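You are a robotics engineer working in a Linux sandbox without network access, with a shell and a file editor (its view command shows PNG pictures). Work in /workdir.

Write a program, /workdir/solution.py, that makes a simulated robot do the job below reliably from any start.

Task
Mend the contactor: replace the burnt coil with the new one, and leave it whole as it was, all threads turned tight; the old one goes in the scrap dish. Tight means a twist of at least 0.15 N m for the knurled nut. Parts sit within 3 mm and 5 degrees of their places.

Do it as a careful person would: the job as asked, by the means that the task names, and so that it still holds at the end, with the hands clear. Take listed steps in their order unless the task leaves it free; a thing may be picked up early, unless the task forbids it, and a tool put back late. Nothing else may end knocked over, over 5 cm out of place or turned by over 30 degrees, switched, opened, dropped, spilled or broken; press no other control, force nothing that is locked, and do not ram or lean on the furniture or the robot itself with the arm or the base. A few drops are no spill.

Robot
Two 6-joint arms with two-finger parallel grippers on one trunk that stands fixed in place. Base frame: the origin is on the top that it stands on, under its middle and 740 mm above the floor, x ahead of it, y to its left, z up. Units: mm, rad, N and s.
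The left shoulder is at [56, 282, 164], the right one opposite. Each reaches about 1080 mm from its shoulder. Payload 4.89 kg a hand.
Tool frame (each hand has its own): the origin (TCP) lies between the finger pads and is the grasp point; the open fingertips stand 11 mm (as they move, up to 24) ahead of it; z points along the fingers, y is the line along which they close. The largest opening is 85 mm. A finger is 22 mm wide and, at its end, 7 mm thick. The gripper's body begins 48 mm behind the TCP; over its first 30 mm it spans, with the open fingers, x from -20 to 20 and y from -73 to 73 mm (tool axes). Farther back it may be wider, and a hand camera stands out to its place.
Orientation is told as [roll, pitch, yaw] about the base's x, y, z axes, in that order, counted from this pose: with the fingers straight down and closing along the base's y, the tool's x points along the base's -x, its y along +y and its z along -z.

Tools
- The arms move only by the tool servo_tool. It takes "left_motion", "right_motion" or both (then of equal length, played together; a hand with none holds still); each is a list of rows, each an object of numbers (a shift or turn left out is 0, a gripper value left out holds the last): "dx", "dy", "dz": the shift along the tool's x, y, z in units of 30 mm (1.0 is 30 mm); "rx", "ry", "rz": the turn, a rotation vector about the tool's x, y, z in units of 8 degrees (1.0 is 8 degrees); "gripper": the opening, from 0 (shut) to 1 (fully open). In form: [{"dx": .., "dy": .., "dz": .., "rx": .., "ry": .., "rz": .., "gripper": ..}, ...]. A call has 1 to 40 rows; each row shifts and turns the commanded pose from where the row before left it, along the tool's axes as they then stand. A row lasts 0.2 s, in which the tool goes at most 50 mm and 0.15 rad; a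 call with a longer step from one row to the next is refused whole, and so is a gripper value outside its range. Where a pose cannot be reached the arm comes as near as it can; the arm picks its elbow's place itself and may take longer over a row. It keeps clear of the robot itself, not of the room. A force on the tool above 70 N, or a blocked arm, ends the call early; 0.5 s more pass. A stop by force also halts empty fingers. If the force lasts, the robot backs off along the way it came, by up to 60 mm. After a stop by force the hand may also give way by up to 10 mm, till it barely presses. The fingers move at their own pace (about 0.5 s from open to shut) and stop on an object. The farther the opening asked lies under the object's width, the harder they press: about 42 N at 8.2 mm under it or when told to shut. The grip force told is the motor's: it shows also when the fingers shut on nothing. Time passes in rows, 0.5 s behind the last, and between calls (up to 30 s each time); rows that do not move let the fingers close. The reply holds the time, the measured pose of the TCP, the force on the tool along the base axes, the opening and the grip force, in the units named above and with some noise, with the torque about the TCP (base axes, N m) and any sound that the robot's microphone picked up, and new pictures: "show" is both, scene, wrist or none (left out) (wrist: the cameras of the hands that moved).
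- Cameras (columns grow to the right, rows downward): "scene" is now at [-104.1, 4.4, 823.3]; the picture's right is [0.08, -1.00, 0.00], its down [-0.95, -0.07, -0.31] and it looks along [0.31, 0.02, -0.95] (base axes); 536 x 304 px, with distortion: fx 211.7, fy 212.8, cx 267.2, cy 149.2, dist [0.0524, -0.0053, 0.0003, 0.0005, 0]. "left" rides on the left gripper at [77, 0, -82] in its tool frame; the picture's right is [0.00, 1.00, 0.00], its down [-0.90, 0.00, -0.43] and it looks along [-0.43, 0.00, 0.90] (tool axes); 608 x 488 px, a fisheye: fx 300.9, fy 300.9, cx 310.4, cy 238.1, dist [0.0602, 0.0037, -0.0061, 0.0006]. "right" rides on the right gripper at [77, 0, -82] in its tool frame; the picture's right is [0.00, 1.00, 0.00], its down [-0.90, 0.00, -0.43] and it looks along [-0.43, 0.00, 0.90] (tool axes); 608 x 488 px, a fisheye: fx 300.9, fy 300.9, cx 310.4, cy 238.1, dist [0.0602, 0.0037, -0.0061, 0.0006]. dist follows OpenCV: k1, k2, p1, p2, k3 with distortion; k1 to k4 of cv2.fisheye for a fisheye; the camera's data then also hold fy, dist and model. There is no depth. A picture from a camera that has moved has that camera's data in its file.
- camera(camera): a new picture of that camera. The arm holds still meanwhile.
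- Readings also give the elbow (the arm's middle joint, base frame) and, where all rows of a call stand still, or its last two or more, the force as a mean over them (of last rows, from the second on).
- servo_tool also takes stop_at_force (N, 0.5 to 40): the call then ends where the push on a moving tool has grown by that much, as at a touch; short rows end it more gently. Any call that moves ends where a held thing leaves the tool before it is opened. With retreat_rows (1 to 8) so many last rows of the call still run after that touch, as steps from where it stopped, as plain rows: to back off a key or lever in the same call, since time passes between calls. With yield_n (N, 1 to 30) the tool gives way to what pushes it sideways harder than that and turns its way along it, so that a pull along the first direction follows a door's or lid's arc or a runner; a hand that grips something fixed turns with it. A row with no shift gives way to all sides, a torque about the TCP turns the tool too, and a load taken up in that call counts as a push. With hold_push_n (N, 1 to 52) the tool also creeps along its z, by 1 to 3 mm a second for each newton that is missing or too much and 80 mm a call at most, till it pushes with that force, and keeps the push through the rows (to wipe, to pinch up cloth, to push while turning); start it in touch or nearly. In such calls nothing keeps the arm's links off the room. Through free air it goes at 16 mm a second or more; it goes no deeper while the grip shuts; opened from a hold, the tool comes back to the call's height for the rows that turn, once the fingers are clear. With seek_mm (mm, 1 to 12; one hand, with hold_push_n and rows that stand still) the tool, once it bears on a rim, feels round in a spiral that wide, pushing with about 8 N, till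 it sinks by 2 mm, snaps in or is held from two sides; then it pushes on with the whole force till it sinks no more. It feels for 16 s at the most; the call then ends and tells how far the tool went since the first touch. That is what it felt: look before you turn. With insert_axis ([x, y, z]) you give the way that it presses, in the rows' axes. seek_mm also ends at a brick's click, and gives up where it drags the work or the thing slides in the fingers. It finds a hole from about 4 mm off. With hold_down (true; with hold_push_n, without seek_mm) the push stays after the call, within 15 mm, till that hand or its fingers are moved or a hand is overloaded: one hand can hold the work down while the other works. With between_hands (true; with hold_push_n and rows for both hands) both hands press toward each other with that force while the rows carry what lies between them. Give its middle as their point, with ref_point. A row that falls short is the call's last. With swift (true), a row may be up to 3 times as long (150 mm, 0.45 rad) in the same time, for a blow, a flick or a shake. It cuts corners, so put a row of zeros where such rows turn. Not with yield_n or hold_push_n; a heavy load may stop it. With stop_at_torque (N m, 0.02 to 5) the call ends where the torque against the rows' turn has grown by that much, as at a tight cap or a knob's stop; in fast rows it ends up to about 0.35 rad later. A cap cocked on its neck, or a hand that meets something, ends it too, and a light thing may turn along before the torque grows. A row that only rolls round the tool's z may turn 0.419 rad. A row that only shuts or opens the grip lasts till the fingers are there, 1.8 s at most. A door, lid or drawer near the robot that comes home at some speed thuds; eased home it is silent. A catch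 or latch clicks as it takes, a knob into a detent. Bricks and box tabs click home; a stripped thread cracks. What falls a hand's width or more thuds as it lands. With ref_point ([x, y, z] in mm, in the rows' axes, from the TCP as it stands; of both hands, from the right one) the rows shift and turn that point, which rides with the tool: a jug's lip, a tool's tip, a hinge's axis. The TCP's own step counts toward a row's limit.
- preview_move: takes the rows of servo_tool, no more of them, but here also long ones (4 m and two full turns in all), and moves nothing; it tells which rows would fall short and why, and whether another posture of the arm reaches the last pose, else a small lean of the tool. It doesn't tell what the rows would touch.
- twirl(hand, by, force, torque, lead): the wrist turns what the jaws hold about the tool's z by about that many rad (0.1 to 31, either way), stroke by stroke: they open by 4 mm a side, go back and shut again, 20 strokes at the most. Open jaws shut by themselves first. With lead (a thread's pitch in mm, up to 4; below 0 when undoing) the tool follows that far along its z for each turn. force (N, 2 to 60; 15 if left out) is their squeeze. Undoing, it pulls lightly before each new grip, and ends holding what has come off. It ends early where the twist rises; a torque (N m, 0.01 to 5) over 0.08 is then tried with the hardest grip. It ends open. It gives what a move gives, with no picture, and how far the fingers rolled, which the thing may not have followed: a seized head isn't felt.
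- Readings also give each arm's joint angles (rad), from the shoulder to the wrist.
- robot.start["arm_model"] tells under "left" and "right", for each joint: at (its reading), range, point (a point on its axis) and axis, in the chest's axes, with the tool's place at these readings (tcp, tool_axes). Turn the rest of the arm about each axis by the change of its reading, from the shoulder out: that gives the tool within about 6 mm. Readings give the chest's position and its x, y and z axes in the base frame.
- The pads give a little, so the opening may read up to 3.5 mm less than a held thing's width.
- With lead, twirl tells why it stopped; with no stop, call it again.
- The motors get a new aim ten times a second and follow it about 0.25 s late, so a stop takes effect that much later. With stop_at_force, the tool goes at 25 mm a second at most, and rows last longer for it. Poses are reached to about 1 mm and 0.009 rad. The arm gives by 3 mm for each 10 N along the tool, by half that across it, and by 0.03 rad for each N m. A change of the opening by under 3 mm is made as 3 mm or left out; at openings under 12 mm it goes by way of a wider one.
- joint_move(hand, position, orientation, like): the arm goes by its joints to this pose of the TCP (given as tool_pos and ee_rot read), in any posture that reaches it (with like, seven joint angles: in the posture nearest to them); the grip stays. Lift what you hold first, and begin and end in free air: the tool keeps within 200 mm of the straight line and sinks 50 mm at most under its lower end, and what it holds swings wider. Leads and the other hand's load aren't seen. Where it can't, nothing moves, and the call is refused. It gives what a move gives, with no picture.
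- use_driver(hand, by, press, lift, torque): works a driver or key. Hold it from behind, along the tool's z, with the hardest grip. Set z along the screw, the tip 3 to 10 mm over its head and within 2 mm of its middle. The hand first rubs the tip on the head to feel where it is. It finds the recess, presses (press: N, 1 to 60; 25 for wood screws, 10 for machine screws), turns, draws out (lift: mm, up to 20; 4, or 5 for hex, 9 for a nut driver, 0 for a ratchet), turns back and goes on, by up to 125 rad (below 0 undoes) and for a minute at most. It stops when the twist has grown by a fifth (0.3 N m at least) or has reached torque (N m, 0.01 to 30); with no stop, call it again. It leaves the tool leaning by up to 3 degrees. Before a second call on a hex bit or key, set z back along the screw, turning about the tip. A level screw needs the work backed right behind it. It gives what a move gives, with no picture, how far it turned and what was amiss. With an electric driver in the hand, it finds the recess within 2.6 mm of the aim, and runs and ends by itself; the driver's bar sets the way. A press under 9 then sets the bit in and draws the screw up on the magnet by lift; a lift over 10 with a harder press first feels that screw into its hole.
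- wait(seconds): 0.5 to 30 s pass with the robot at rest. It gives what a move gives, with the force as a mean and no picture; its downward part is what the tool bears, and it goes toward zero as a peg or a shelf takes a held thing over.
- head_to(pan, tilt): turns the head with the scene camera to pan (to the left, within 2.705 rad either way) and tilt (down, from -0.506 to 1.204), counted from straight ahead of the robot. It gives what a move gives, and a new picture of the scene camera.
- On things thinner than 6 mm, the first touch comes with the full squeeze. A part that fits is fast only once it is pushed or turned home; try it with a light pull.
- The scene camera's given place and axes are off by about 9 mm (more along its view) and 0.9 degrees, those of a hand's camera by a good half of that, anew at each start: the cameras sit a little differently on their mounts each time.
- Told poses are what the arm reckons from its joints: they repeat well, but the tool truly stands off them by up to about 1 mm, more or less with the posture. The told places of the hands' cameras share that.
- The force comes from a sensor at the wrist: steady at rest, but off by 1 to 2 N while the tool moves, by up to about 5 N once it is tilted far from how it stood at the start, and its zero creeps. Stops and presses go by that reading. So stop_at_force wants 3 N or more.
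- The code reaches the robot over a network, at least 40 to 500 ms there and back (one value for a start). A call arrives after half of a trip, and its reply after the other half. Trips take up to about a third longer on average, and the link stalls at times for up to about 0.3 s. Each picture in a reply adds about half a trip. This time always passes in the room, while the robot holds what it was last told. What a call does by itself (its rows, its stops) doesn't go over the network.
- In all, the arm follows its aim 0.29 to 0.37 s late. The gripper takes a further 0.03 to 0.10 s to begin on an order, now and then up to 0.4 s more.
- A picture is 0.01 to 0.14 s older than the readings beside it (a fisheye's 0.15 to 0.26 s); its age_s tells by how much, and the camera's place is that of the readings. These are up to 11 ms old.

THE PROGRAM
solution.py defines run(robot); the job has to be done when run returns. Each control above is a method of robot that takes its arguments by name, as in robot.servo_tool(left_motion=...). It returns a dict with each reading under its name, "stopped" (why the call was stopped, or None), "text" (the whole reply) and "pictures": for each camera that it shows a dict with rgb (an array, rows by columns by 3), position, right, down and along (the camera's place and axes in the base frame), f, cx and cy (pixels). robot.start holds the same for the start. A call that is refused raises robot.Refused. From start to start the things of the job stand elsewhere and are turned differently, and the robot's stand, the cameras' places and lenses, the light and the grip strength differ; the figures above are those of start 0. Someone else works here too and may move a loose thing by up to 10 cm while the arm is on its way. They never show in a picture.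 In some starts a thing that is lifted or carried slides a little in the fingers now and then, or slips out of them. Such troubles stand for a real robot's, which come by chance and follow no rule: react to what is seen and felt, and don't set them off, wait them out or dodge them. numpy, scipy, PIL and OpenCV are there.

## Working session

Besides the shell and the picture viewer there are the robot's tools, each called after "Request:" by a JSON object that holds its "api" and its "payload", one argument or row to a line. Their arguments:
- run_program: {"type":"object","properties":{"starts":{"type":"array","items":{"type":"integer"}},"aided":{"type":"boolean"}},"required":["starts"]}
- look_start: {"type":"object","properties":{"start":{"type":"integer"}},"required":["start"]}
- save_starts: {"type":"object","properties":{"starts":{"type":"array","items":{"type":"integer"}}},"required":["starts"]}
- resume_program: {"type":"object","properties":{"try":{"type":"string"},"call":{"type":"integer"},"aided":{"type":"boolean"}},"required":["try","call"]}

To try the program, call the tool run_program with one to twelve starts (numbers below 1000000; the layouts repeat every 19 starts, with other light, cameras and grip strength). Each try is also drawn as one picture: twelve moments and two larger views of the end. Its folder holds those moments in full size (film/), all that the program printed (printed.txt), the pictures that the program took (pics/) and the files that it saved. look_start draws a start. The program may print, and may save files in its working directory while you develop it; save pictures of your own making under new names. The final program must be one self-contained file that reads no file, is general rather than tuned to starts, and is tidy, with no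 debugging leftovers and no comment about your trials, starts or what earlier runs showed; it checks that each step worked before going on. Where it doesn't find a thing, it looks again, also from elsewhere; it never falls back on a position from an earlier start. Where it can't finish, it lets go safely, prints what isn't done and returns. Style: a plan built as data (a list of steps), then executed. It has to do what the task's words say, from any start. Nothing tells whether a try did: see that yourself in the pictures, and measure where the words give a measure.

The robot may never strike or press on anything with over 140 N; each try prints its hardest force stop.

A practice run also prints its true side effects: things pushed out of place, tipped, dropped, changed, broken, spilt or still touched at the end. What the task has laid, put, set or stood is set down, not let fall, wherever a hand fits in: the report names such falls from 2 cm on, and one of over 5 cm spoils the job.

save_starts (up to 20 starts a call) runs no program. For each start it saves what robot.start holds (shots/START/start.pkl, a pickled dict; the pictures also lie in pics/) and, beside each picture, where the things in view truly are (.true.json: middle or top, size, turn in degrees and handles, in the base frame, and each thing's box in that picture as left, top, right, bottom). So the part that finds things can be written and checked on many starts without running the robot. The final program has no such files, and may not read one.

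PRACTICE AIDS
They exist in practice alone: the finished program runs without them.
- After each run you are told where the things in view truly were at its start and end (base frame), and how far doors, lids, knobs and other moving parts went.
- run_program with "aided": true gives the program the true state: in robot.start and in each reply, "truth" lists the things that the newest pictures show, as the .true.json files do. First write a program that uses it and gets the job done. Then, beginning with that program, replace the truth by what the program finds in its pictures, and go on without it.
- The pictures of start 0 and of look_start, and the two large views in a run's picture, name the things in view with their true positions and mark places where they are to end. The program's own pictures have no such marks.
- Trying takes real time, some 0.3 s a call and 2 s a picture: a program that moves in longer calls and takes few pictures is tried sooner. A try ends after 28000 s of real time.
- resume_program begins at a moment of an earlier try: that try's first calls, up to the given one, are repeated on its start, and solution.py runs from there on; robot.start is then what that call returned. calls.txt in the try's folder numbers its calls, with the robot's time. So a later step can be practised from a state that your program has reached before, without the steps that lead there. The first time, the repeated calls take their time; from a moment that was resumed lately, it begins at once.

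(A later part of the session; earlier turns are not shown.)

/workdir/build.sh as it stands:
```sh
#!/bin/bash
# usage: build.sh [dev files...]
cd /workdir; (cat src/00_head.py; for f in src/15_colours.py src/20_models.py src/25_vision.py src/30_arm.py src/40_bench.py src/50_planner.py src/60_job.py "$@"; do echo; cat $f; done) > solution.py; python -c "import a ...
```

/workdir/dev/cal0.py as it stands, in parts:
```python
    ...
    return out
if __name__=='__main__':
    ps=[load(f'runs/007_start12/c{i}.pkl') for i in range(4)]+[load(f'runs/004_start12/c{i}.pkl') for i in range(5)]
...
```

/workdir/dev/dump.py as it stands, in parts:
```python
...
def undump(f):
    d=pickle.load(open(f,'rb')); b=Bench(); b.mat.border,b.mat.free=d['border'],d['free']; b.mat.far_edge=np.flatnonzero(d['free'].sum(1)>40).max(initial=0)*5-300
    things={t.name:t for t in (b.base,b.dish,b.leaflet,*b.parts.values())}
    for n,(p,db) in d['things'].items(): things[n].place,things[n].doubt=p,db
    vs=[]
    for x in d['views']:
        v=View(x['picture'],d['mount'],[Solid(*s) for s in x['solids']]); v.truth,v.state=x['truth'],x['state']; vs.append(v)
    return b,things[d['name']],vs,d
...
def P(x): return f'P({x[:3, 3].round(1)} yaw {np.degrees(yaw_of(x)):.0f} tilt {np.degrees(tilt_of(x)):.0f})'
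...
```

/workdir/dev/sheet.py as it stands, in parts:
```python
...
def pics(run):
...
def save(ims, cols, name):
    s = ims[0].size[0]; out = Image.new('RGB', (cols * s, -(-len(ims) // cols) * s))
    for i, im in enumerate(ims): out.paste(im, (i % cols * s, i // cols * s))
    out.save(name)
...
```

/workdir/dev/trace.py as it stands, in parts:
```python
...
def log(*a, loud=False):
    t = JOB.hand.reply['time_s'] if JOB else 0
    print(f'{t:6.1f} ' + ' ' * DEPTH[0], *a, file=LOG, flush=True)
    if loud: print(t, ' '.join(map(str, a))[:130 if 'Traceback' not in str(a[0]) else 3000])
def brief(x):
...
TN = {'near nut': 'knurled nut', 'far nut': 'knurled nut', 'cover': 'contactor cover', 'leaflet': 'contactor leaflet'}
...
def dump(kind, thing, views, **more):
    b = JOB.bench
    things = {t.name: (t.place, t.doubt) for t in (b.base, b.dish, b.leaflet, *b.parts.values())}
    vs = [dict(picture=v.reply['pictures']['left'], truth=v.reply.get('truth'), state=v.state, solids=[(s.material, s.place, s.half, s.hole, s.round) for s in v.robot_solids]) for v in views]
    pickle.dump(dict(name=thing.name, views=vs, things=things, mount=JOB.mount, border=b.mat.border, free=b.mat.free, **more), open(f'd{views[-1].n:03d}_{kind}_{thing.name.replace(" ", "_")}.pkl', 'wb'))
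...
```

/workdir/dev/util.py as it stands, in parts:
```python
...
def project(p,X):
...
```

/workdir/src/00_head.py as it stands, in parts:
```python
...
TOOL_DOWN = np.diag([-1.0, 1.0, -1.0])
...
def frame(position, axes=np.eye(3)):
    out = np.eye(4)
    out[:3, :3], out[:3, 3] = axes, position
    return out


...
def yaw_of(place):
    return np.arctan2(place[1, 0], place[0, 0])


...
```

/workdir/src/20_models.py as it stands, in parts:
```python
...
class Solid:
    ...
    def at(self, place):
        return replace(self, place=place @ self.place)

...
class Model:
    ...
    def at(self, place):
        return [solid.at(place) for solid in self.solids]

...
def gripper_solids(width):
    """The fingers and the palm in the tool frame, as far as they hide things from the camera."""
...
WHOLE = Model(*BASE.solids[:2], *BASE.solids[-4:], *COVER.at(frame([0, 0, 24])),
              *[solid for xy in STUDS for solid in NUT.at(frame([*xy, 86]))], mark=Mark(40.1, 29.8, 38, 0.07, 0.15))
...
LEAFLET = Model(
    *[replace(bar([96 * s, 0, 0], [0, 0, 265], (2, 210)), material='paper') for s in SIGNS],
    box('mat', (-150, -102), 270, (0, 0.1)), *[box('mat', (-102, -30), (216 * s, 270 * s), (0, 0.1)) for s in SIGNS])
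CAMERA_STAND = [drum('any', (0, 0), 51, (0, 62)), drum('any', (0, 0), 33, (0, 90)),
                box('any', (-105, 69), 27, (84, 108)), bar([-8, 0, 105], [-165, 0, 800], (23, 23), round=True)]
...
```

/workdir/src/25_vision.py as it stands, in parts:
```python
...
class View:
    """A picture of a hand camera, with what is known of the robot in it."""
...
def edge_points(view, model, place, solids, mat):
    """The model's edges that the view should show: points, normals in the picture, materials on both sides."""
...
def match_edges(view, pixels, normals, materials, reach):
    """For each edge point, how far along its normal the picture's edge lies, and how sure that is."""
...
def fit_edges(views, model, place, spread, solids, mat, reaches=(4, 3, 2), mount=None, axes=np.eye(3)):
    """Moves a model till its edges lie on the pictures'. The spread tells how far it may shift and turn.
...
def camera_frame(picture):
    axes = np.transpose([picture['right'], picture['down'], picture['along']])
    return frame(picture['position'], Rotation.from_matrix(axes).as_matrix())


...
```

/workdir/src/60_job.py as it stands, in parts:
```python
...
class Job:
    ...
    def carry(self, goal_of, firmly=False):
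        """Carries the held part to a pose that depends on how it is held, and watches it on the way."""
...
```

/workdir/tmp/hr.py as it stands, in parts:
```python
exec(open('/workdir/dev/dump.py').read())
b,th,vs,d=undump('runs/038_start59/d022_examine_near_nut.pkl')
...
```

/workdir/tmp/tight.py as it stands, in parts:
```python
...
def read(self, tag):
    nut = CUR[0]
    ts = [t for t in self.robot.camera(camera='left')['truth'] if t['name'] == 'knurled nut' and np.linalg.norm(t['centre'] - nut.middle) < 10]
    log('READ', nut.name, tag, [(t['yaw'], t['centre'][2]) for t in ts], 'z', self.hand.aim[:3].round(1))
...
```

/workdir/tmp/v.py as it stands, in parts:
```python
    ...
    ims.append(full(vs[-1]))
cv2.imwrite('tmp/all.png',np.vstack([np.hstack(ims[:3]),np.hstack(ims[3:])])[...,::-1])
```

View /workdir/runs/039_start113/film.png

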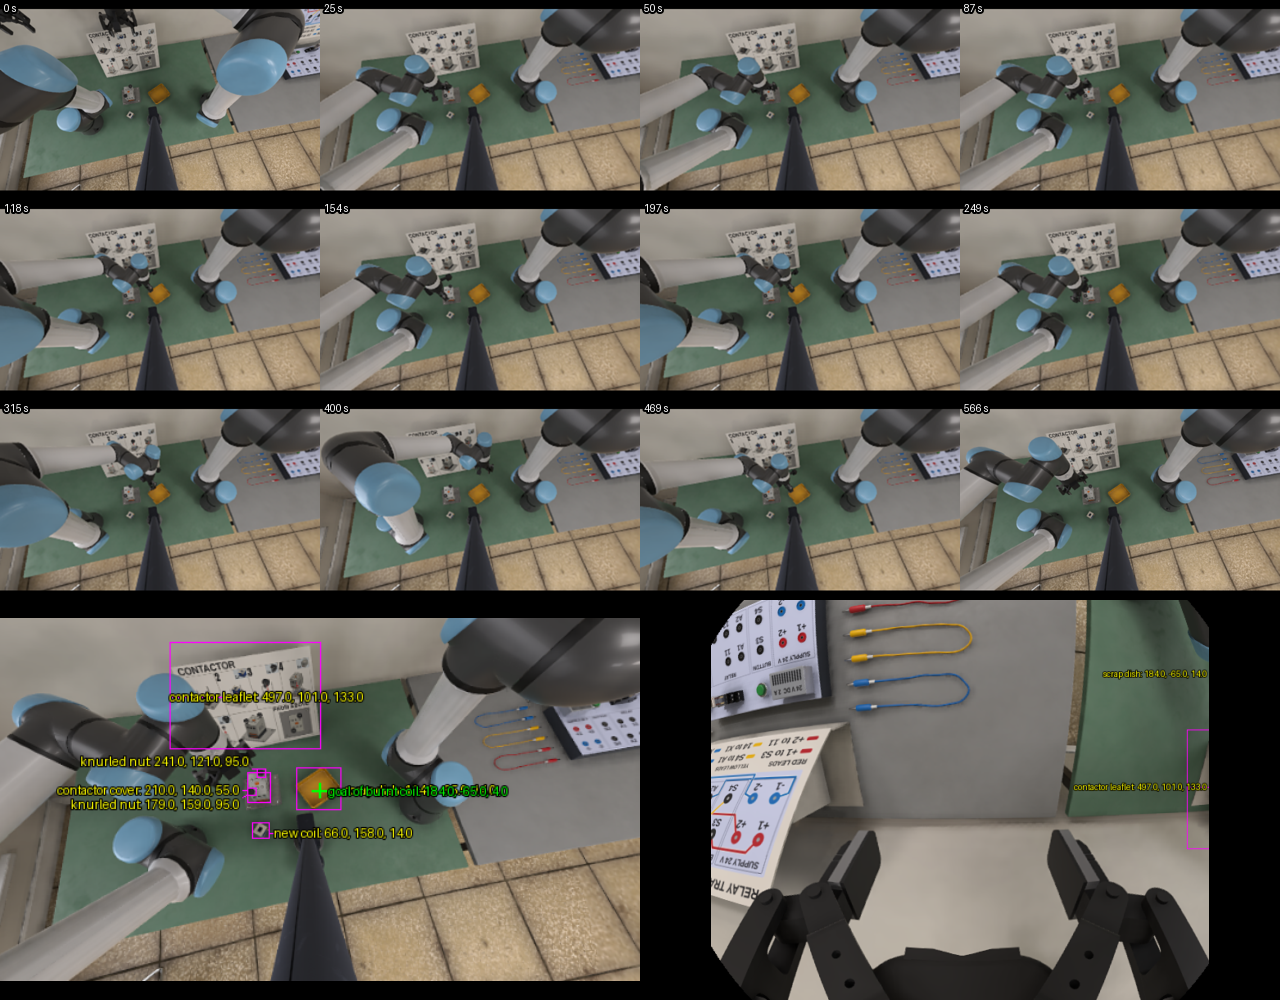

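```bash
cd /workdir && cat tmp/saveall.py tmp/cut.py; cat > tmp/cut.py <<'E'
ATTEMPTS = 2
_cal = Job.calibrate
def cal(self, _):
    views = []; lf = self.look_from
    self.look_from = lambda pose: (views.append(lf(pose)) or views[-1])
    _fe = fit_edges
    def fe(*a, **k):
        r = _fe(*a, **k)
        if len(a) > 7 and a[7] is not None: log('calib', brief(a[2]), '->', brief(r[0]), r[1], a[7].round(4) * [1, 1, 1, 1000, 1000, 1000], loud=True)
        return r
    globals()['fit_edges'] = fe
    try: _cal(self, _)
    finally:
        globals()['fit_edges'] = _fe; del self.look_from
        dump('calib', self.bench.base, views)
PLAN[1].action = cal
PLAN = PLAN[:4]
E
./build.sh tmp/saveall.py dev/trace.py tmp/cut.py
```

```text
SAVE='all'
PLAN = PLAN[:1]
2136 solution.py
```

Request:
{"api": "run_program", "payload": {
  "starts": [113],
  "aided": true
}}

```text
start 113: the program ran to its end; ended at 103 s after 71 calls; force stops 0; side effects: none; picture: runs/040_start113/film.png
truly, at the start (base frame, mm): new coil middle [66.0, 158.0, 14.0], turned -40.0 degrees; contactor cover middle [210.0, 140.0, 55.0], turned -90.0 degrees; knurled nut middle [179.0, 159.0, 95.0], turned -90.0 degrees; knurled nut middle [241.0, 121.0, 95.0], turned -90.0 degrees; con scrap top [184.0, -65.0, 4.0], turned -64.0 degrees; contactor leaflet middle [497.0, 101.0, 133.0], turned -87.0 degrees; scrap dish middle [184.0, -65.0, 14.0], turned -64.0 degrees
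truly, at the end (base frame, mm): new coil middle [66.0, 158.0, 14.0], turned -40.0 degrees; contactor cover middle [210.0, 140.0, 55.0], turned -90.0 degrees; knurled nut middle [179.0, 159.0, 95.0], turned -90.0 degrees; knurled nut middle [241.0, 121.0, 95.0], turned -90.0 degrees; con scrap top [184.0, -65.0, 4.0], turned -64.0 degrees; scrap dish middle [184.0, -65.0, 14.0], turned -64.0 degrees; contactor leaflet middle [497.0, 101.0, 133.0], turned -87.0 degrees
41.2 calib P([193.9 143.2   0. ] yaw -0 tilt 0) -> P([204.8 141.7   0. ] yaw -0 tilt 0) 0.42435040565019244 [  3.32   1.42   9.01 -16.1
41.2 calib P([204.8 141.7   0. ] yaw -0 tilt 0) -> P([204.8 141.5   0. ] yaw -0 tilt 0) 0.4310147109858911 [  3.16   1.29   8.97 -16.4 
59.8 !! straddle Failure the near nut is not on its stud  [174. 160. 140.  -4.   0.]
87.1 !! grasp Failure there is no room for the fingers round the near nut  [173. 163. 167.  -3.  -0.]
97.7 !! push_way Failure there is no room for the fingers at the near nut  [173. 163. 167.  -3.  -0.]
97.7 !! do Failure there is no room for the fingers at the near nut  [173. 163. 167.  -3.  -0.]
Stopped: there is no room for the fingers at the near nut. Not done: take the near nut off.
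102.7 end cpu 29 views 14 mount [ 3.16  1.29  8.97 -0.02 -0.01  0.01]
```

```bash
cd /workdir && head -30 runs/040_start113/log.txt | grep -v way_to | cut -c1-260; cat > tmp/c.py <<'E'
exec(open('/workdir/dev/dump.py').read())
import glob,time
b,th,vs,d=undump(glob.glob('runs/040_start113/d*calib*')[0])
mount=d['mount']
def fit(place,m0,sched,spread=[10,10,0,0,0,0.1]):
    mount[:]=m0
    for reaches in sched:
        place,found=fit_edges(vs,WHOLE,place,spread,[],None,reaches,mount)
    return place,found
for x,y in ((193.9,143.2),(200,140),(210,140),(220,140)):
    for sched in (((24,16,10,6,3),(3,2,2)),((24,16,10,6,3),(24,16,10,6,3),(3,2,2)),((24,24,16,16,10,10,6,6,3),(3,2,2))):
        t=time.time(); p,f=fit(frame([x,y,0]),0,sched); print(x,y,len(sum(sched,())),P(p),round(f,2),mount*[1,1,1,1e3,1e3,1e3],round(time.time()-t,1))
p,f=fit(frame([193.9,143.2,0]),0,((24,16,10,6,3),(3,2,2)))
ims=[]
for v in vs[:6]:
    im=(255*(v.rgb/255)**.7).astype(np.uint8); im=cv2.resize(im,None,fx=2,fy=2)
    pts=edge_points(v,WHOLE,p,[],None)[0]; px=v.project(carry(p,pts))*2+.5
    for q in px.round().astype(int): cv2.circle(im,tuple(q),1,(255,0,0),-1)
    c=px.mean(0).astype(int); x0,y0=np.clip(c-280,0,[1216-560,976-560]); ims.append(im[y0:y0+560,x0:x0+560])
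cv2.imwrite('tmp/all.png',np.vstack([np.hstack(ims[:3]),np.hstack(ims[3:])])[...,::-1])
E
OMP_NUM_THREADS=1 python tmp/c.py
```

```text
   0.0  do raise the hands
  11.7  do find the contactor
  15.8   scan leaflet [v1 v2] [250.   0.] 350 -> [S(P([485.9 103.9   0.7] yaw 3 tilt 0) c0.57 e0.55) S(P([485.9 103.8   0.7] yaw 3 tilt 0) c0.57 e0.55) S(P([486.1 100.4   0.7] yaw 3 tilt 0) c0.60 e0.52) S(P([486.4  94.    0.7] yaw 3 tilt 0) c0.60 e0.48) S(P([4
  15.8   scan contactor [v1 v2] [250.   0.] 350 -> [S(P([193.9 143.2   0. ] yaw -0 tilt 0) c1.25 e0.39) S(P([193.9 143.2   0. ] yaw 0 tilt 0) c1.25 e0.38) S(P([193.9 143.2   0. ] yaw 0 tilt 0) c1.25 e0.38) S(P([194.  143.3   0. ] yaw -180 tilt 0) c1.23 e0.39) 
  41.2   calib P([193.9 143.2   0. ] yaw -0 tilt 0) -> P([204.8 141.7   0. ] yaw -0 tilt 0) 0.42435040565019244 [  3.32   1.42   9.01 -16.1   -6.7    6.4 ]
  41.2   calib P([204.8 141.7   0. ] yaw -0 tilt 0) -> P([204.8 141.5   0. ] yaw -0 tilt 0) 0.4310147109858911 [  3.16   1.29   8.97 -16.4   -6.4    6.6 ]
  41.2  do find the dish and the new coil
  41.2   scan leaflet [v1 v2] [250.   0.] 350 -> [S(P([494.6 102.    0.7] yaw 3 tilt 0) c0.68 e0.65) S(P([494.6 102.    0.7] yaw 3 tilt 0) c0.68 e0.65) S(P([495.   93.7   0.7] yaw 3 tilt 0) c0.66 e0.55) S(P([495.   93.    0.7] yaw 3 tilt 0) c0.66 e0.54) S(P([5
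  41.2   scan scrap dish [v1 v2] [250.   0.] 350 -> [S(P([177.9 -65.1   0. ] yaw 116 tilt 0) c1.50 e0.29) S(P([177.9 -65.1   0. ] yaw 116 tilt 0) c1.50 e0.29) S(P([177.9 -65.    0. ] yaw 116 tilt 0) c1.50 e0.28) S(P([177.9 -65.    0. ] yaw 116 tilt 0) c1.50 e0
  41.2   scan new coil [v1 v2] [250.   0.] 350 -> [S(P([ 60.4 159.   -0. ] yaw -129 tilt 0) c0.83 e0.34) S(P([ 60.5 159.    0. ] yaw 50 tilt 0) c0.84 e0.32) S(P([ 57.8 159.    0. ] yaw 142 tilt 0) c0.60 e0.17) S(P([183.9 139.1   0. ] yaw -172 tilt 0) c0.00 e0.
  41.2   free_spot cover P([ 0.  0. 47.] yaw 180 tilt 180) 0.00 [204.76 141.55  55.05] -> [284.76 301.55  47.    -0.     0.  ] (0.6s)
  41.2   free_spot armature P([ 0.  0. 33.] yaw 180 tilt 180) 0.00 [204.76 141.55  56.  ] -> [300.76  -2.45  33.    -0.     0.  ] (0.7s)
  41.2   free_spot near nut P([ 0.   0.  26.5] yaw 180 tilt 180) 0.00 [173.77 160.57  94.5 ] -> [-34.23 176.57  26.5    0.     0.  ] (1.1s)
  41.2   free_spot far nut P([ 0.   0.  26.5] yaw 180 tilt 180) 0.00 [235.74 122.52  94.5 ] -> [331.74  74.52  26.5    0.79   0.  ] (0.8s)
  41.2  do take the near nut off
  41.2   straddle near nut 0
  41.2    stroke_range [173.77 160.57 112.5    0.     0.  ] -> [-3.61 2.29] (0.0s)
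  59.8    REJECT near nut [v10] S(P([173.8 160.6  84.3] yaw -0 tilt 0) c-0.00 e0.03) True err [-5.2  1.6 -2.2] true tilt 0 yaw 0.0
  59.8    !! straddle Failure the near nut is not on its stud  [174. 160. 140.  -4.   0.]
  59.8   recover near nut
193.9 143.2 8 P([204.8 141.5   0. ] yaw -0 tilt 0) 0.47 [  3.11   1.16   8.97 -17.23  -6.22   7.64] 2.3
193.9 143.2 13 P([210.7 139.8   0. ] yaw -0 tilt 0) 0.71 [  1.35   6.41  11.56 -18.07  -5.87   7.19] 2.2
193.9 143.2 12 P([210.7 139.8   0. ] yaw -0 tilt 0) 0.71 [  1.34   6.41  11.56 -18.06  -5.86   7.18] 2.1
200 140 8 P([210.7 139.8   0. ] yaw -0 tilt 0) 0.71 [  1.34   6.41  11.56 -18.06  -5.87   7.19] 1.4
200 140 13 P([210.7 139.8   0. ] yaw -0 tilt 0) 0.71 [  1.35   6.41  11.56 -18.06  -5.87   7.18] 2.2
200 140 12 P([210.7 139.8   0. ] yaw -0 tilt 0) 0.71 [  1.35   6.41  11.56 -18.06  -5.87   7.18] 2.1
210 140 8 P([210.7 139.8   0. ] yaw -0 tilt 0) 0.71 [  1.34   6.41  11.56 -18.07  -5.86   7.18] 1.4
210 140 13 P([210.7 139.8   0. ] yaw -0 tilt 0) 0.71 [  1.34   6.41  11.56 -18.06  -5.86   7.19] 2.4
210 140 12 P([210.7 139.8   0. ] yaw -0 tilt 0) 0.71 [  1.34   6.41  11.56 -18.06  -5.86   7.19] 2.2
220 140 8 P([210.7 139.8   0. ] yaw -0 tilt 0) 0.71 [  1.34   6.41  11.56 -18.06  -5.87   7.19] 1.4
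220 140 13 P([210.7 139.8   0. ] yaw -0 tilt 0) 0.71 [  1.34   6.41  11.56 -18.06  -5.87   7.18] 2.3
220 140 12 P([210.7 139.8  -0. ] yaw -0 tilt 0) 0.71 [  1.35   6.41  11.56 -18.07  -5.87   7.19] 2.1
```

View /workdir/tmp/all.png

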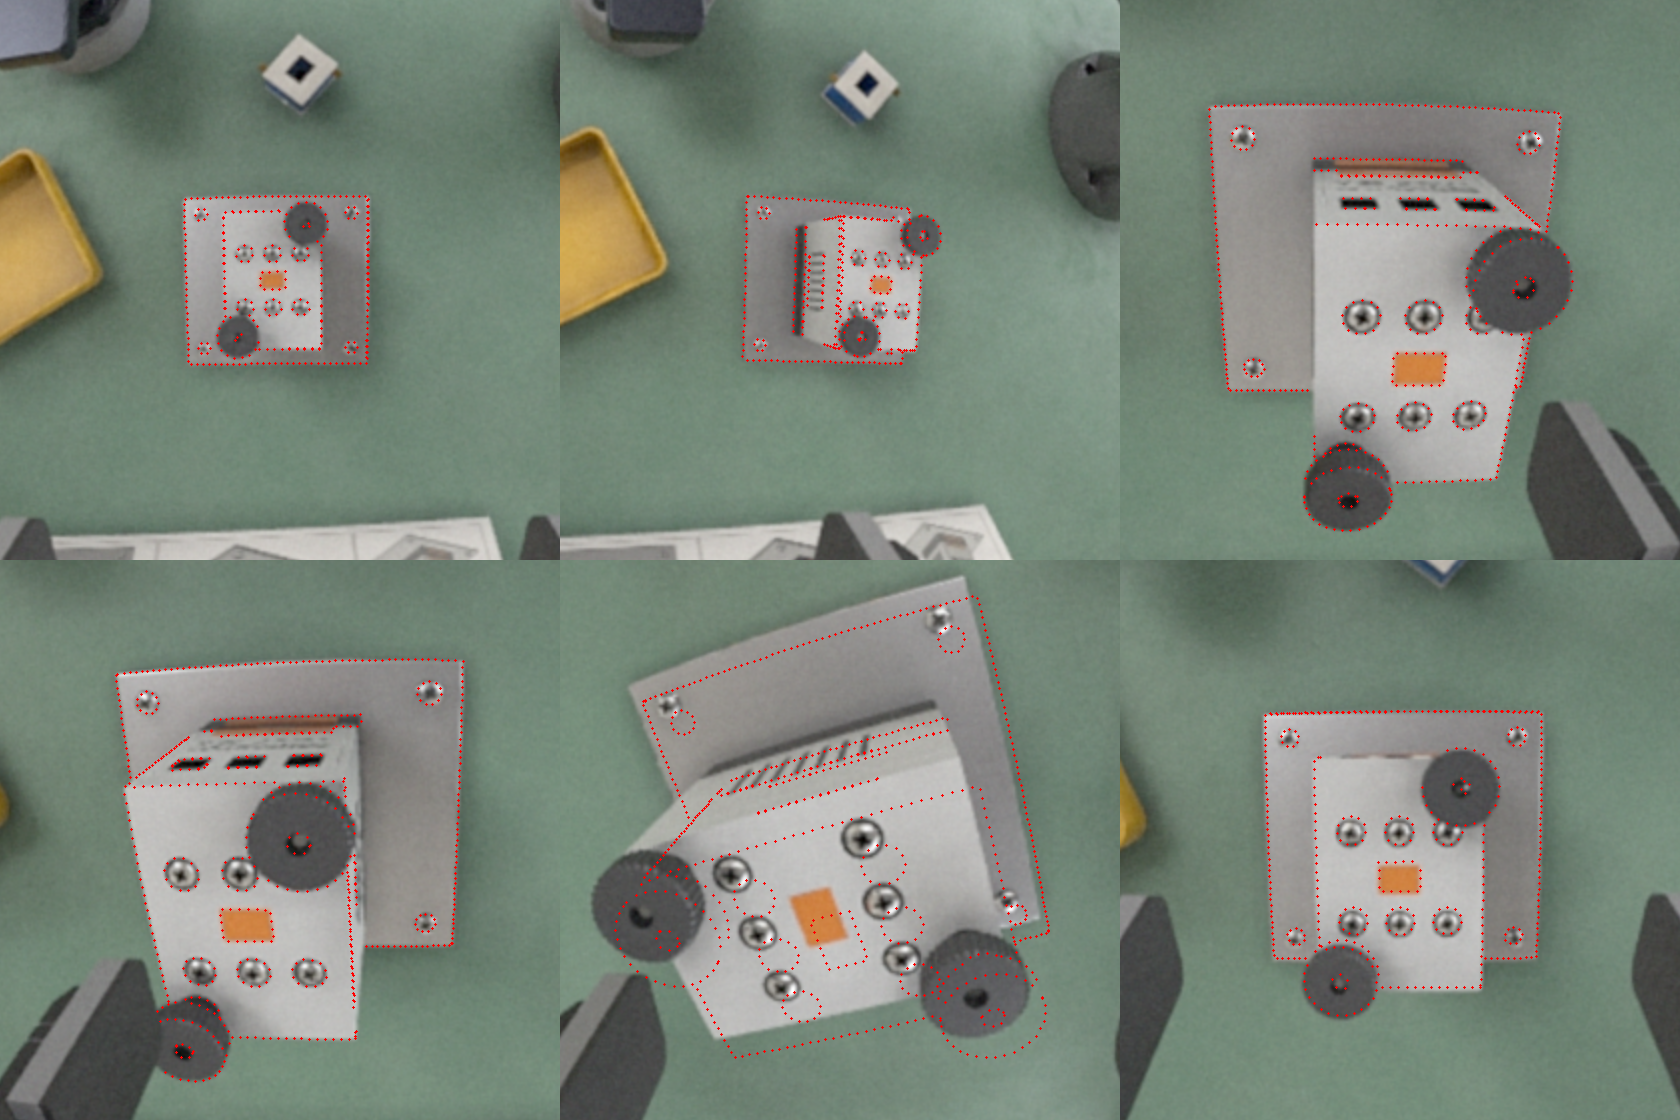

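```bash
cd /workdir && python - <<'E'
import sys
sys.argv=['x','span','039_start110','0','0.1']
src=open('dev/sheet.py').read().split("if sys.argv[1] == 'inner'")[0]
exec(src)
ps=pics('039_start110')
print(len(ps))
print('; '.join(f"{p['t']:.0f}:{','.join(str(int(v)) for v in p['tcp'].round())}" for p in ps))
E
```

```text
153
14:260,150,349; 17:261,-41,348; 24:156,54,149; 27:155,123,148; 31:155,88,134; 35:165,88,189; 40:155,88,133; 42:155,88,134; 46:155,88,129; 70:129,108,139; 135:129,108,135; 140:50,156,135; 142:50,156,62; 149:49,157,60; 157:191,70,139; 224:191,70,135; 228:256,-10,135; 231:255,-10,61; 238:255,-10,57; 242:160,89,118; 256:160,89,156; 260:49,145,156; 263:-64,202,156; 265:-64,201,82; 273:-64,202,98; 277:160,89,110; 288:160,89,89; 290:160,89,103; 298:133,161,238; 305:181,234,109; 310:185,231,109; 315:185,236,108; 332:160,89,81; 343:160,89,84; 346:160,89,98; 349:116,17,98; 352:168,-135,99; 354:168,-134,68; 355:168,-134,68; 358:168,-135,68; 360:168,-135,68; 366:168,-135,71; 374:-5,96,68; 414:65,-175,232; 422:0,-174,96; 427:-2,-173,95; 432:-2,-176,95; 445:-3,-175,65; 456:-3,-175,67; 459:-3,-176,98; 462:68,-128,98; 465:114,-19,98; 468:160,90,97; 470:160,90,83; 481:160,90,83; 487:188,230,74; 549:314,356,240; 555:314,419,105; 561:312,424,104; 566:326,443,101; 580:314,416,78; 612:315,483,238; 618:360,312,178; 623:442,301,259; 627:404,368,232; 641:261,150,349; 648:308,417,109; 654:312,415,109; 662:312,420,108; 678:315,414,73; 689:315,413,68; 692:314,413,102; 695:263,306,102; 697:212,198,102; 709:222,130,238; 716:110,211,105; 723:105,209,104; 728:108,186,101; 743:160,102,241; 752:159,90,107; 760:161,90,107; 765:160,141,139; 783:101,208,82; 836:-64,245,237; 843:25,225,99; 848:49,222,102; 855:62,201,98; 870:166,77,241; 878:158,89,107; 884:161,88,107; 892:149,69,147;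 910:55,224,81; 941:210,289,240; 948:130,244,100; 956:133,245,101; 960:166,236,101; 978:159,256,77; 1058:179,251,238; 1065:191,297,100; 1073:202,305,98; 1079:135,242,177; 1119:177,319,76; 1173:211,299,238; 1180:222,345,100; 1187:237,365,99; 1195:233,365,99; 1211:210,366,76; 1229:276,367,238; 1236:232,369,100; 1240:221,348,99; 1246:236,369,99; 1263:172,88,241; 1271:159,89,107; 1279:161,88,107; 1284:160,139,138; 1304:210,369,76; 1348:247,367,238; 1355:302,398,102; 1361:307,398,102; 1369:305,403,102; 1386:305,400,73; 1398:305,400,68; 1400:305,400,101; 1403:256,297,102; 1406:207,194,101; 1409:158,90,101; 1411:159,90,86; 1421:160,90,114; 1425:-64,202,95; 1437:-63,202,83; 1439:-64,201,156; 1442:48,146,156; 1446:161,89,156; 1460:161,90,121; 1464:49,157,57; 1475:50,156,62; 1477:49,156,131; 1480:130,109,131; 1490:129,109,151; 1495:129,109,144; 1667:129,109,150; 1671:256,-11,56; 1681:256,-11,61; 1684:256,-11,135; 1687:192,70,134; 1697:192,71,150; 1703:192,70,144; 1869:191,71,149; 1873:129,108,139; 1964:129,108,144; 1968:191,70,139; 2055:191,71,146; 2059:167,-137,100
```

View /workdir/runs/039_start110/film.png

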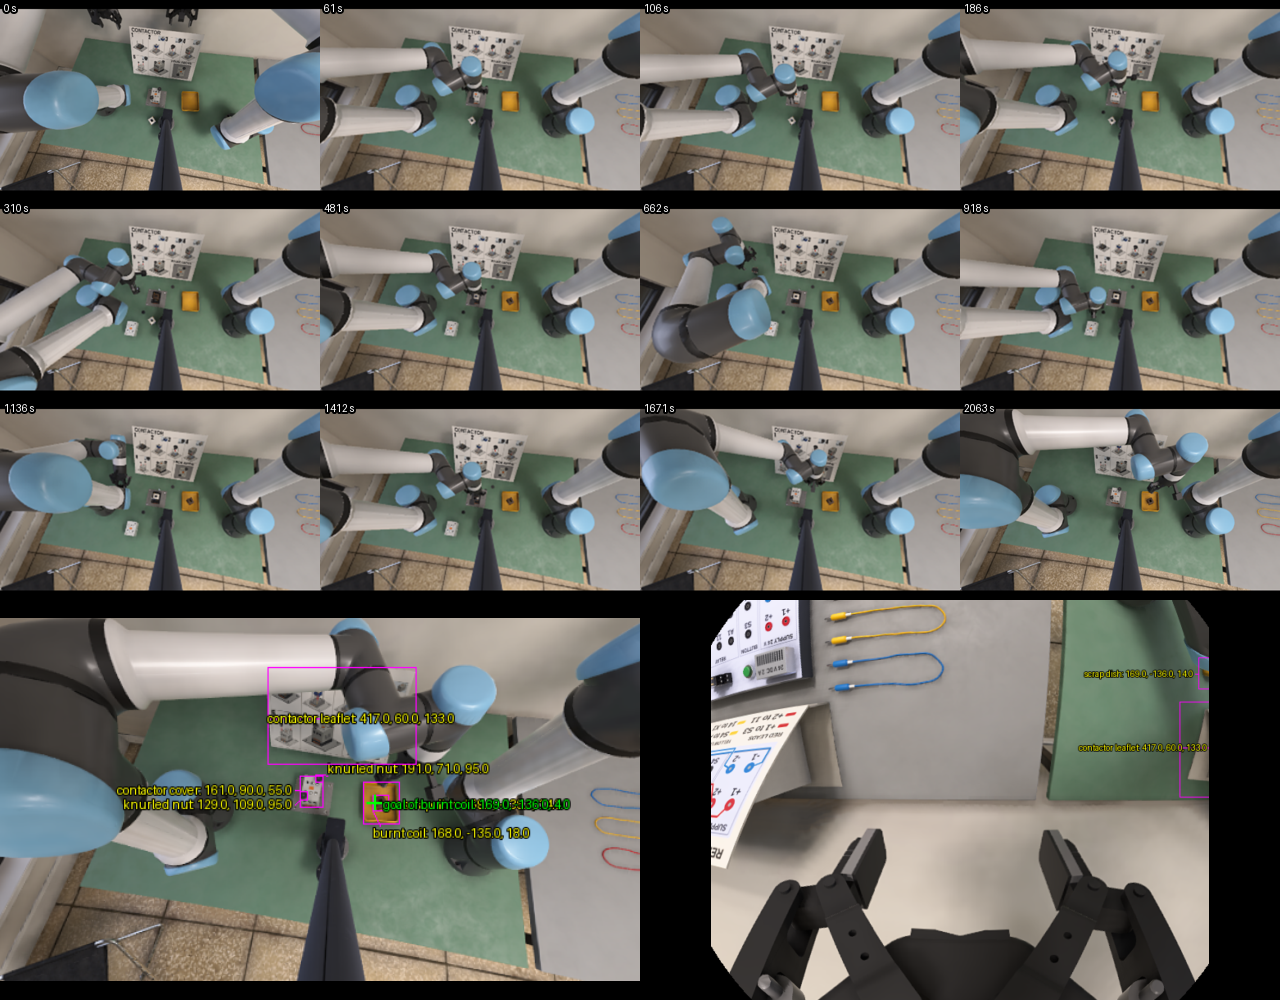

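```bash
cd /workdir && cat >> dev/trace.py <<'E'
SEEN = {}
def watch(r):
    for t in r.get('truth') or []:
        if t['name'] in ('contactor leaflet', 'scrap dish'):
            if t['name'] in SEEN and np.linalg.norm(np.subtract(t['centre'], SEEN[t['name']])) > 1.8: log('MOVED', t['name'], SEEN[t['name']], t['centre'], loud=True)
            if t['name'] not in SEEN or np.linalg.norm(np.subtract(t['centre'], SEEN[t['name']])) > 1.8: SEEN[t['name']] = t['centre']
_look2 = Job.look
def look2(self):
    v = _look2(self); watch(self.last); return v
Job.look = look2
_survey = Job.survey
def survey(self, _):
    _survey(self, _); b = self.bench
    for th in (b.leaflet, b.dish):
        c = SEEN.get(TN.get(th.name, th.name))
        if c: log('survey', th.name, 'err', (th.place[:2, 3] - c[:2]).round(1), 'yaw', np.degrees(yaw_of(th.place)).round(1), loud=True)
PLAN[2].action = survey
E
./build.sh dev/trace.py
```

```text
2133 solution.py
```

Request:
{"api": "run_program", "payload": {
  "starts": [110],
  "aided": true
}}

```text
start 110: the program ran to its end; ended at 1137 s after 498 calls; force stops 0; side effects: none; picture: runs/041_start110/film.png
truly, at the start (base frame, mm): new coil middle [4.0, 91.0, 14.0], turned 45.0 degrees; contactor cover middle [160.0, 90.0, 55.0], turned -90.0 degrees; knurled nut middle [129.0, 109.0, 95.0], turned -90.0 degrees; knurled nut middle [191.0, 71.0, 95.0], turned -90.0 degrees; con scrap top [169.0, -136.0, 4.0], turned 6.0 degrees; contactor leaflet middle [418.0, 76.0, 133.0], turned -90.0 degrees
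truly, at the end (base frame, mm): contactor cover middle [160.0, 90.0, 55.0], turned -90.0 degrees; knurled nut middle [129.0, 109.0, 95.0], turned -143.0 degrees; knurled nut middle [191.0, 71.0, 95.0], turned -167.0 degrees; burnt coil middle [168.0, -135.0, 18.0], turned -120.0 degrees; con scrap top [169.0, -136.0, 4.0], turned 6.0 degrees; scrap dish middle [169.0, -136.0, 14.0], turned 6.0 degrees; contactor leaflet middle [418.0, 76.0, 133.0], turned -90.0 degrees
46.0 survey leaflet err [ 2.  -0.1] yaw -0.1
46.0 survey scrap dish err [-0.6 -0.4] yaw -174.0
The contactor is mended.
1136.4 end cpu 58 views 88 mount [ 1.55  2.25  0.43 -0.01 -0.    0.  ]
```

```bash
cd /workdir && cat > tmp/l.py <<'E'
exec(open('/workdir/dev/dump.py').read())
exec(open('dev/sheet.py').read().split("if sys.argv[1] == 'inner'")[0])
def view_of(p,mount):
    j=dict(p['j']); j['rgb']=np.array(Image.open(p['f']).convert('RGB'))
    c=camera_frame(j); r,d,a=c[:3,:3].T
    x,z=-.903*d-.43*a,-.43*d+.903*a
    place=frame(p['tcp'],Rotation.from_matrix(np.c_[x,r,z]).as_matrix())
    v=View(j,mount,[s.at(place) for s in gripper_solids(85)]+CAMERA_STAND); v.tool=place; return v
if __name__=='__main__':
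    ps=pics('039_start110'); mount=np.array([1.55,2.25,.43,-.01,0,0])
    for p in ps:
        if not 280<p['t']<1420: continue
        v=view_of(p,mount); out=[]
        for y in (76,60):
            pl=frame([418,y,0.7]); pts,n,m=edge_points(v,LEAFLET,pl,[],None)
            dirs=np.abs(np.abs(pts[:,1])-210)<1
            if dirs.sum()<6: out.append(None); continue
            off,sure=match_edges(v,v.project(carry(pl,pts[dirs])),n[dirs],m[:,dirs],4)
            out.append(round(float(sure.mean()),2))
        if any(out): print(round(p['t']),p['tcp'].round(),round(yaw_of(v.tool@frame([0,0,0],TOOL_DOWN)),1),out,end=' | ')
E
OMP_NUM_THREADS=1 python tmp/l.py | fold -w 200
```

```text
298 [133. 161. 238.] 0.0 [0.86, 0.04] | 305 [181. 234. 109.] 0.0 [0.84, 0.04] | 310 [185. 231. 109.] 2.1 [0.44, 0.09] | 315 [185. 236. 108.] -2.1 [0.35, 0.02] | 427 [  -2. -173.   95.] -1.0 [0.89, 0.0
1] | 487 [188. 230.  74.] 0.9 [0.06, 0.12] | 549 [314. 356. 240.] 1.6 [0.75, 0.14] | 566 [326. 443. 101.] -2.1 [0.15, 0.16] | 612 [315. 483. 238.] -1.6 [0.35, 0.4] | 618 [360. 312. 178.] -1.0 [0.19, 0
.21] | 623 [442. 301. 259.] -2.1 [0.13, 0.1] | 627 [404. 368. 232.] -1.6 [0.41, 0.43] | 641 [261. 150. 349.] -0.0 [0.4, 0.49] | 648 [308. 417. 109.] 0.0 [0.36, 0.25] | 654 [312. 415. 109.] 2.1 [0.17, 
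0.11] | 662 [312. 420. 108.] -2.1 [0.11, 0.22] | 678 [315. 414.  73.] 0.0 [0.33, 0.23] | 689 [315. 413.  68.] 0.0 [0.32, 0.21] | 692 [314. 413. 102.] 0.0 [0.33, 0.24] | 695 [263. 306. 102.] 0.0 [0.14,
 0.02] | 697 [212. 198. 102.] 0.0 [0.04, 0.16] | 709 [222. 130. 238.] -2.6 [0.43, 0.61] | 728 [108. 186. 101.] 1.6 [0.02, 0.52] | 743 [160. 102. 241.] 1.6 [0.35, 0.4] | 783 [101. 208.  82.] 0.5 [0.01,
 0.44] | 848 [ 49. 222. 102.] 1.6 [0.02, 0.81] | 870 [166.  77. 241.] -1.0 [0.01, 0.36] | 892 [149.  69. 147.] 1.0 [0.05, 0.68] | 941 [210. 289. 240.] -2.6 [0.37, 0.43] | 948 [130. 244. 100.] -2.6 [No
ne, 0.6] | 956 [133. 245. 101.] 0.5 [0.02, 0.87] | 960 [166. 236. 101.] 2.1 [0.01, 0.59] | 1058 [179. 251. 238.] 1.6 [0.02, 0.45] | 1065 [191. 297. 100.] 2.1 [0.01, 0.79] | 1079 [135. 242. 177.] 1.1 [
0.02, 0.87] | 1173 [211. 299. 238.] 1.6 [0.02, 0.63] | 1180 [222. 345. 100.] 2.1 [0.02, None] | 1187 [237. 365.  99.] 0.0 [0.01, None] | 1195 [233. 365.  99.] -3.1 [0.3, 0.2] | 1229 [276. 367. 238.] -
3.1 [0.38, 0.17] | 1236 [232. 369. 100.] -3.1 [0.28, 0.2] | 1246 [236. 369.  99.] 0.0 [0.01, None] | 1348 [247. 367. 238.] 0.5 [0.25, 0.37] | 1355 [302. 398. 102.] 0.5 [0.21, 0.3] | 1361 [307. 398. 10
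2.] 2.6 [0.27, 0.31] | 1369 [305. 403. 102.] -1.6 [0.31, 0.15] | 1386 [305. 400.  73.] -0.0 [0.2, 0.34] | 1398 [305. 400.  68.] 0.0 [0.2, 0.33] | 1400 [305. 400. 101.] 0.0 [0.22, 0.3] | 1403 [256. 297
. 102.] 0.0 [None, 0.01] | 1406 [207. 194. 101.] 0.0 [0.04, 0.29] | 
```

```bash
cd /workdir && cat > tmp/l2.py <<'E'
exec(open('dev/sheet.py').read().split("if sys.argv[1] == 'inner'")[0])
ps=[p for p in pics(sys.argv[1]) if float(sys.argv[2])<=p['t']<=float(sys.argv[3])]
ims=[]
for p in ps:
    im=Image.open(p['f']).convert('RGB').resize((400,321)).rotate(180); im=Image.fromarray((255*(np.array(im)/255)**.7).astype(np.uint8)); ImageDraw.Draw(im).text((5,305),f"{p['t']:.0f}s {p['tcp'].round()}",fill='red'); ims.append(im)
out=Image.new('RGB',(1600,321*-(-len(ims)//4)))
for i,im in enumerate(ims): out.paste(im,(i%4*400,i//4*321))
out.save('tmp/all.png')
E
python tmp/l2.py 039_start110 485 660; awk '$2>=485 && $2<=625 && $4!="preview_move"' runs/039_start110/calls.txt | tr '\n' ';'; echo; awk '$2>=485 && $2<=625 && $4=="preview_move"' runs/039_start110/calls.txt | wc -l; ls runs/039_start110/film
```

```text
265 486.7 s servo_tool;266 487.0 s camera;267 488.7 s servo_tool;268 490.2 s servo_tool;269 491.7 s servo_tool;270 494.2 s servo_tool;271 496.1 s servo_tool;272 498.5 s servo_tool;344 527.8 s servo_tool;345 530.3 s servo_tool;346 532.7 s servo_tool;347 535.7 s servo_tool;348 537.3 s servo_tool;349 541.5 s servo_tool;350 542.7 s servo_tool;351 544.6 s servo_tool;354 548.9 s servo_tool;355 549.1 s camera;358 555.2 s servo_tool;359 555.4 s camera;362 560.4 s servo_tool;363 560.6 s camera;366 565.4 s servo_tool;367 565.6 s camera;370 579.8 s servo_tool;371 580.1 s camera;372 581.8 s servo_tool;373 583.2 s servo_tool;374 584.7 s servo_tool;375 587.3 s servo_tool;376 589.2 s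 servo_tool;377 591.5 s servo_tool;382 594.2 s servo_tool;383 597.9 s servo_tool;384 599.3 s servo_tool;385 603.2 s servo_tool;386 604.4 s servo_tool;387 605.7 s servo_tool;388 607.6 s servo_tool;391 611.6 s servo_tool;392 611.8 s camera;395 618.2 s servo_tool;396 618.5 s camera;399 623.0 s servo_tool;400 623.2 s camera;
93
00_0s.png
01_61s.png
02_106s.png
03_186s.png
04_310s.png
05_481s.png
06_662s.png
07_918s.png
08_1136s.png
09_1412s.png
10_1671s.png
11_2063s.png
```

View /workdir/tmp/all.png

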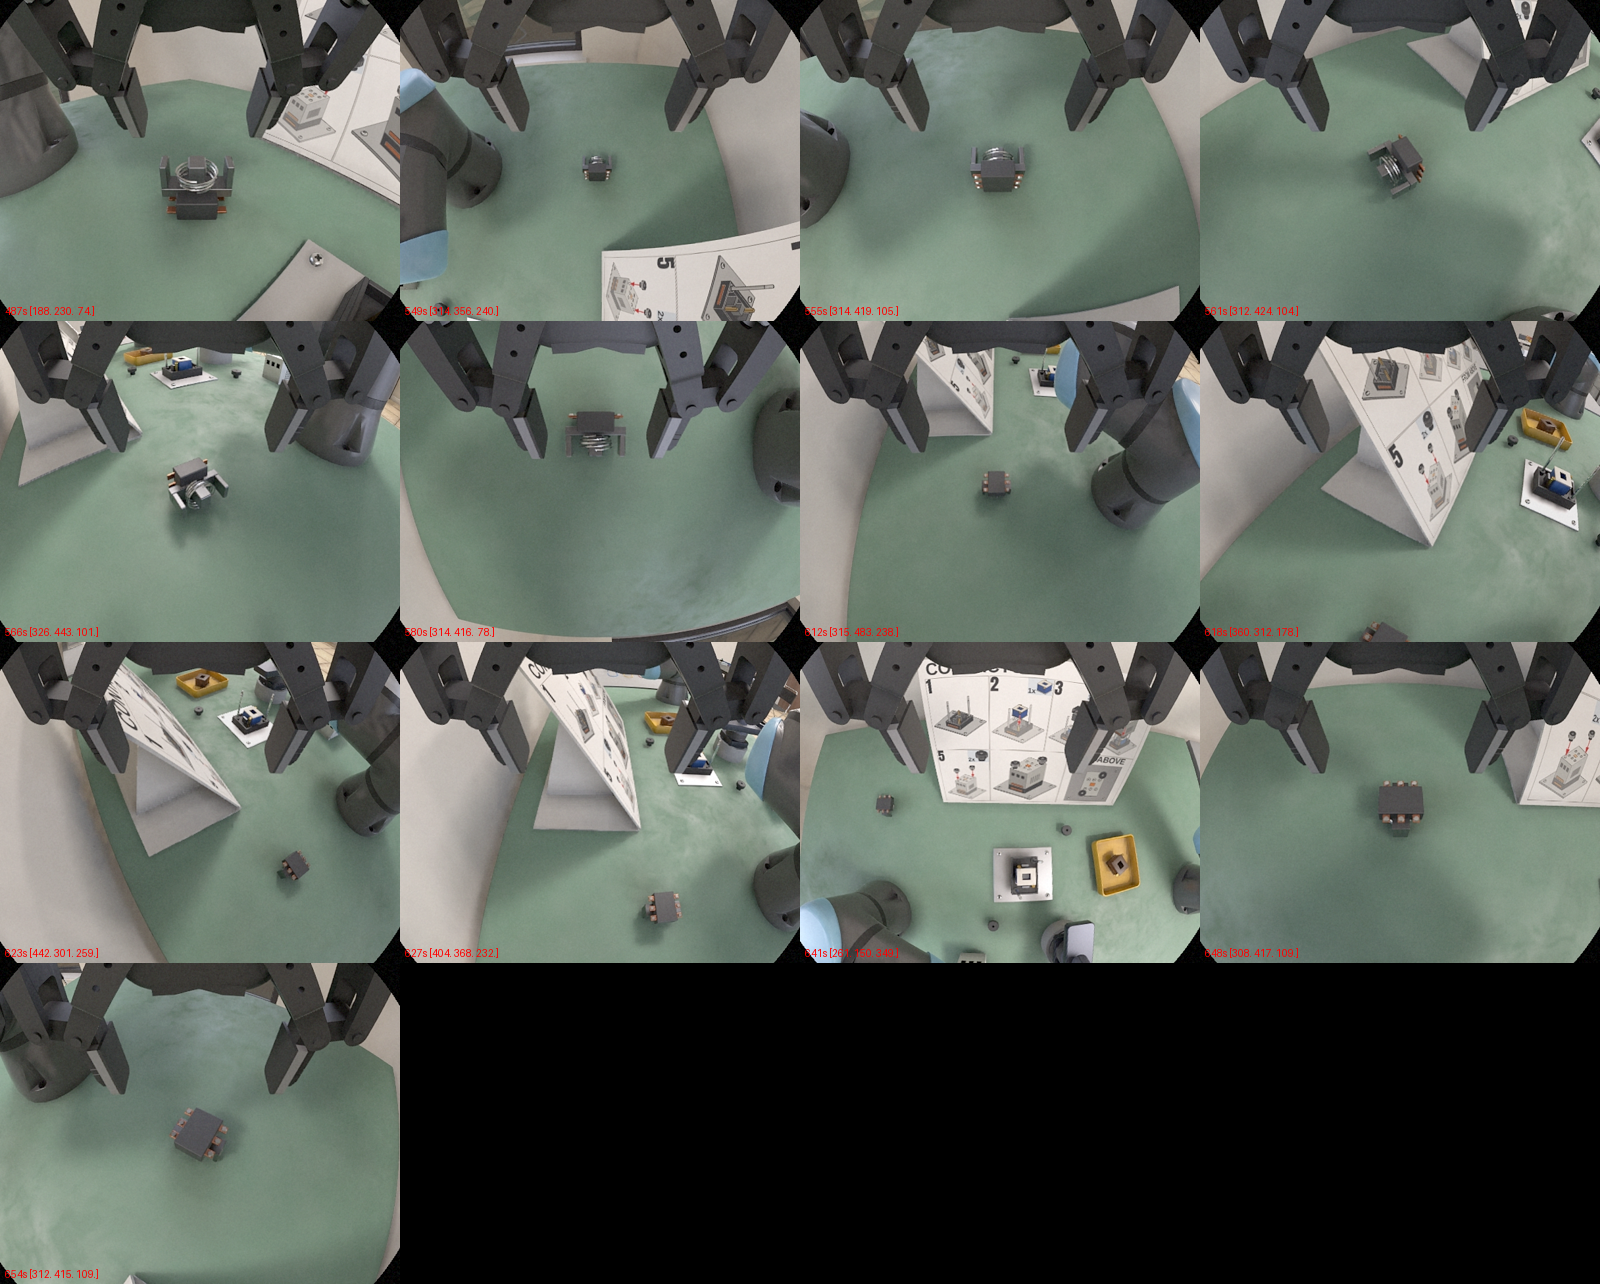

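```bash
cd /workdir && cat > solution.py <<'E'
def run(robot):
    r = robot.wait(seconds=0.5)
    print({k: r[k] for k in r if k.startswith('left') and ('pos' in k or 'rot' in k or 'joint' in k or 'elbow' in k)})
E
```

```text
(no output)
```

Request:
{"api": "resume_program", "payload": {
  "try": "039_start110",
  "call": 377,
  "aided": true
}}

```text
start 110: the program ran to its end; ended at 593 s after 1 calls; force stops 0; side effects: con armature is still touched; picture: runs/042_start110/film.png
truly, at the start (base frame, mm): new coil middle [4.0, 91.0, 14.0], turned 45.0 degrees; contactor cover middle [160.0, 90.0, 55.0], turned -90.0 degrees; knurled nut middle [129.0, 109.0, 95.0], turned -90.0 degrees; knurled nut middle [191.0, 71.0, 95.0], turned -90.0 degrees; con scrap top [169.0, -136.0, 4.0], turned 6.0 degrees; contactor leaflet middle [418.0, 76.0, 133.0], turned -90.0 degrees
truly, at the end (base frame, mm): new coil middle [160.0, 90.0, 30.0], turned -90.0 degrees; contactor cover middle [-64.0, 202.0, 31.0], turned -90.0 degrees; knurled nut middle [49.0, 157.0, 9.0], turned -70.0 degrees; knurled nut middle [255.0, -10.0, 9.0], turned -157.0 degrees; burnt coil middle [168.0, -135.0, 18.0], turned -147.0 degrees; con scrap top [169.0, -136.0, 4.0], turned 6.0 degrees; contactor leaflet middle [418.0, 76.0, 133.0], turned -90.0 degrees
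{'left_tool_pos': [314.1, 415.1, 63.1], 'left_ee_rot': [0.002, 0.745, -1.564], 'left_joint angles': [0.131, -0.066, 0.0, 2.662, 2.47, 2.307, -1.384], 'left_elbow': [31.0, 416.9, 588.0]}
```

Request:
{"api": "resume_program", "payload": {
  "try": "039_start110",
  "call": 385,
  "aided": true
}}

```text
start 110: the program ran to its end; ended at 605 s after 1 calls; force stops 0; side effects: con armature is still touched; picture: runs/043_start110/film.png
truly, at the start (base frame, mm): new coil middle [4.0, 91.0, 14.0], turned 45.0 degrees; contactor cover middle [160.0, 90.0, 55.0], turned -90.0 degrees; knurled nut middle [129.0, 109.0, 95.0], turned -90.0 degrees; knurled nut middle [191.0, 71.0, 95.0], turned -90.0 degrees; con scrap top [169.0, -136.0, 4.0], turned 6.0 degrees; contactor leaflet middle [418.0, 76.0, 133.0], turned -90.0 degrees
truly, at the end (base frame, mm): new coil middle [160.0, 90.0, 30.0], turned -90.0 degrees; armature middle [315.0, 416.0, 18.0], turned -90.0 degrees; contactor cover middle [-64.0, 202.0, 31.0], turned -90.0 degrees; knurled nut middle [49.0, 157.0, 9.0], turned -70.0 degrees; knurled nut middle [255.0, -10.0, 9.0], turned -157.0 degrees; burnt coil middle [168.0, -135.0, 18.0], turned -147.0 degrees; con scrap top [169.0, -136.0, 4.0], turned 6.0 degrees; contactor leaflet middle [418.0, 76.0, 133.0], turned -90.0 degrees
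{'left_tool_pos': [314.3, 423.2, 25.8], 'left_ee_rot': [0.002, -0.826, -1.565], 'left_joint angles': [-1.066, -0.007, 0.0, 2.58, 1.817, 1.203, -2.779], 'left_elbow': [65.0, 413.9, 589.0]}
```

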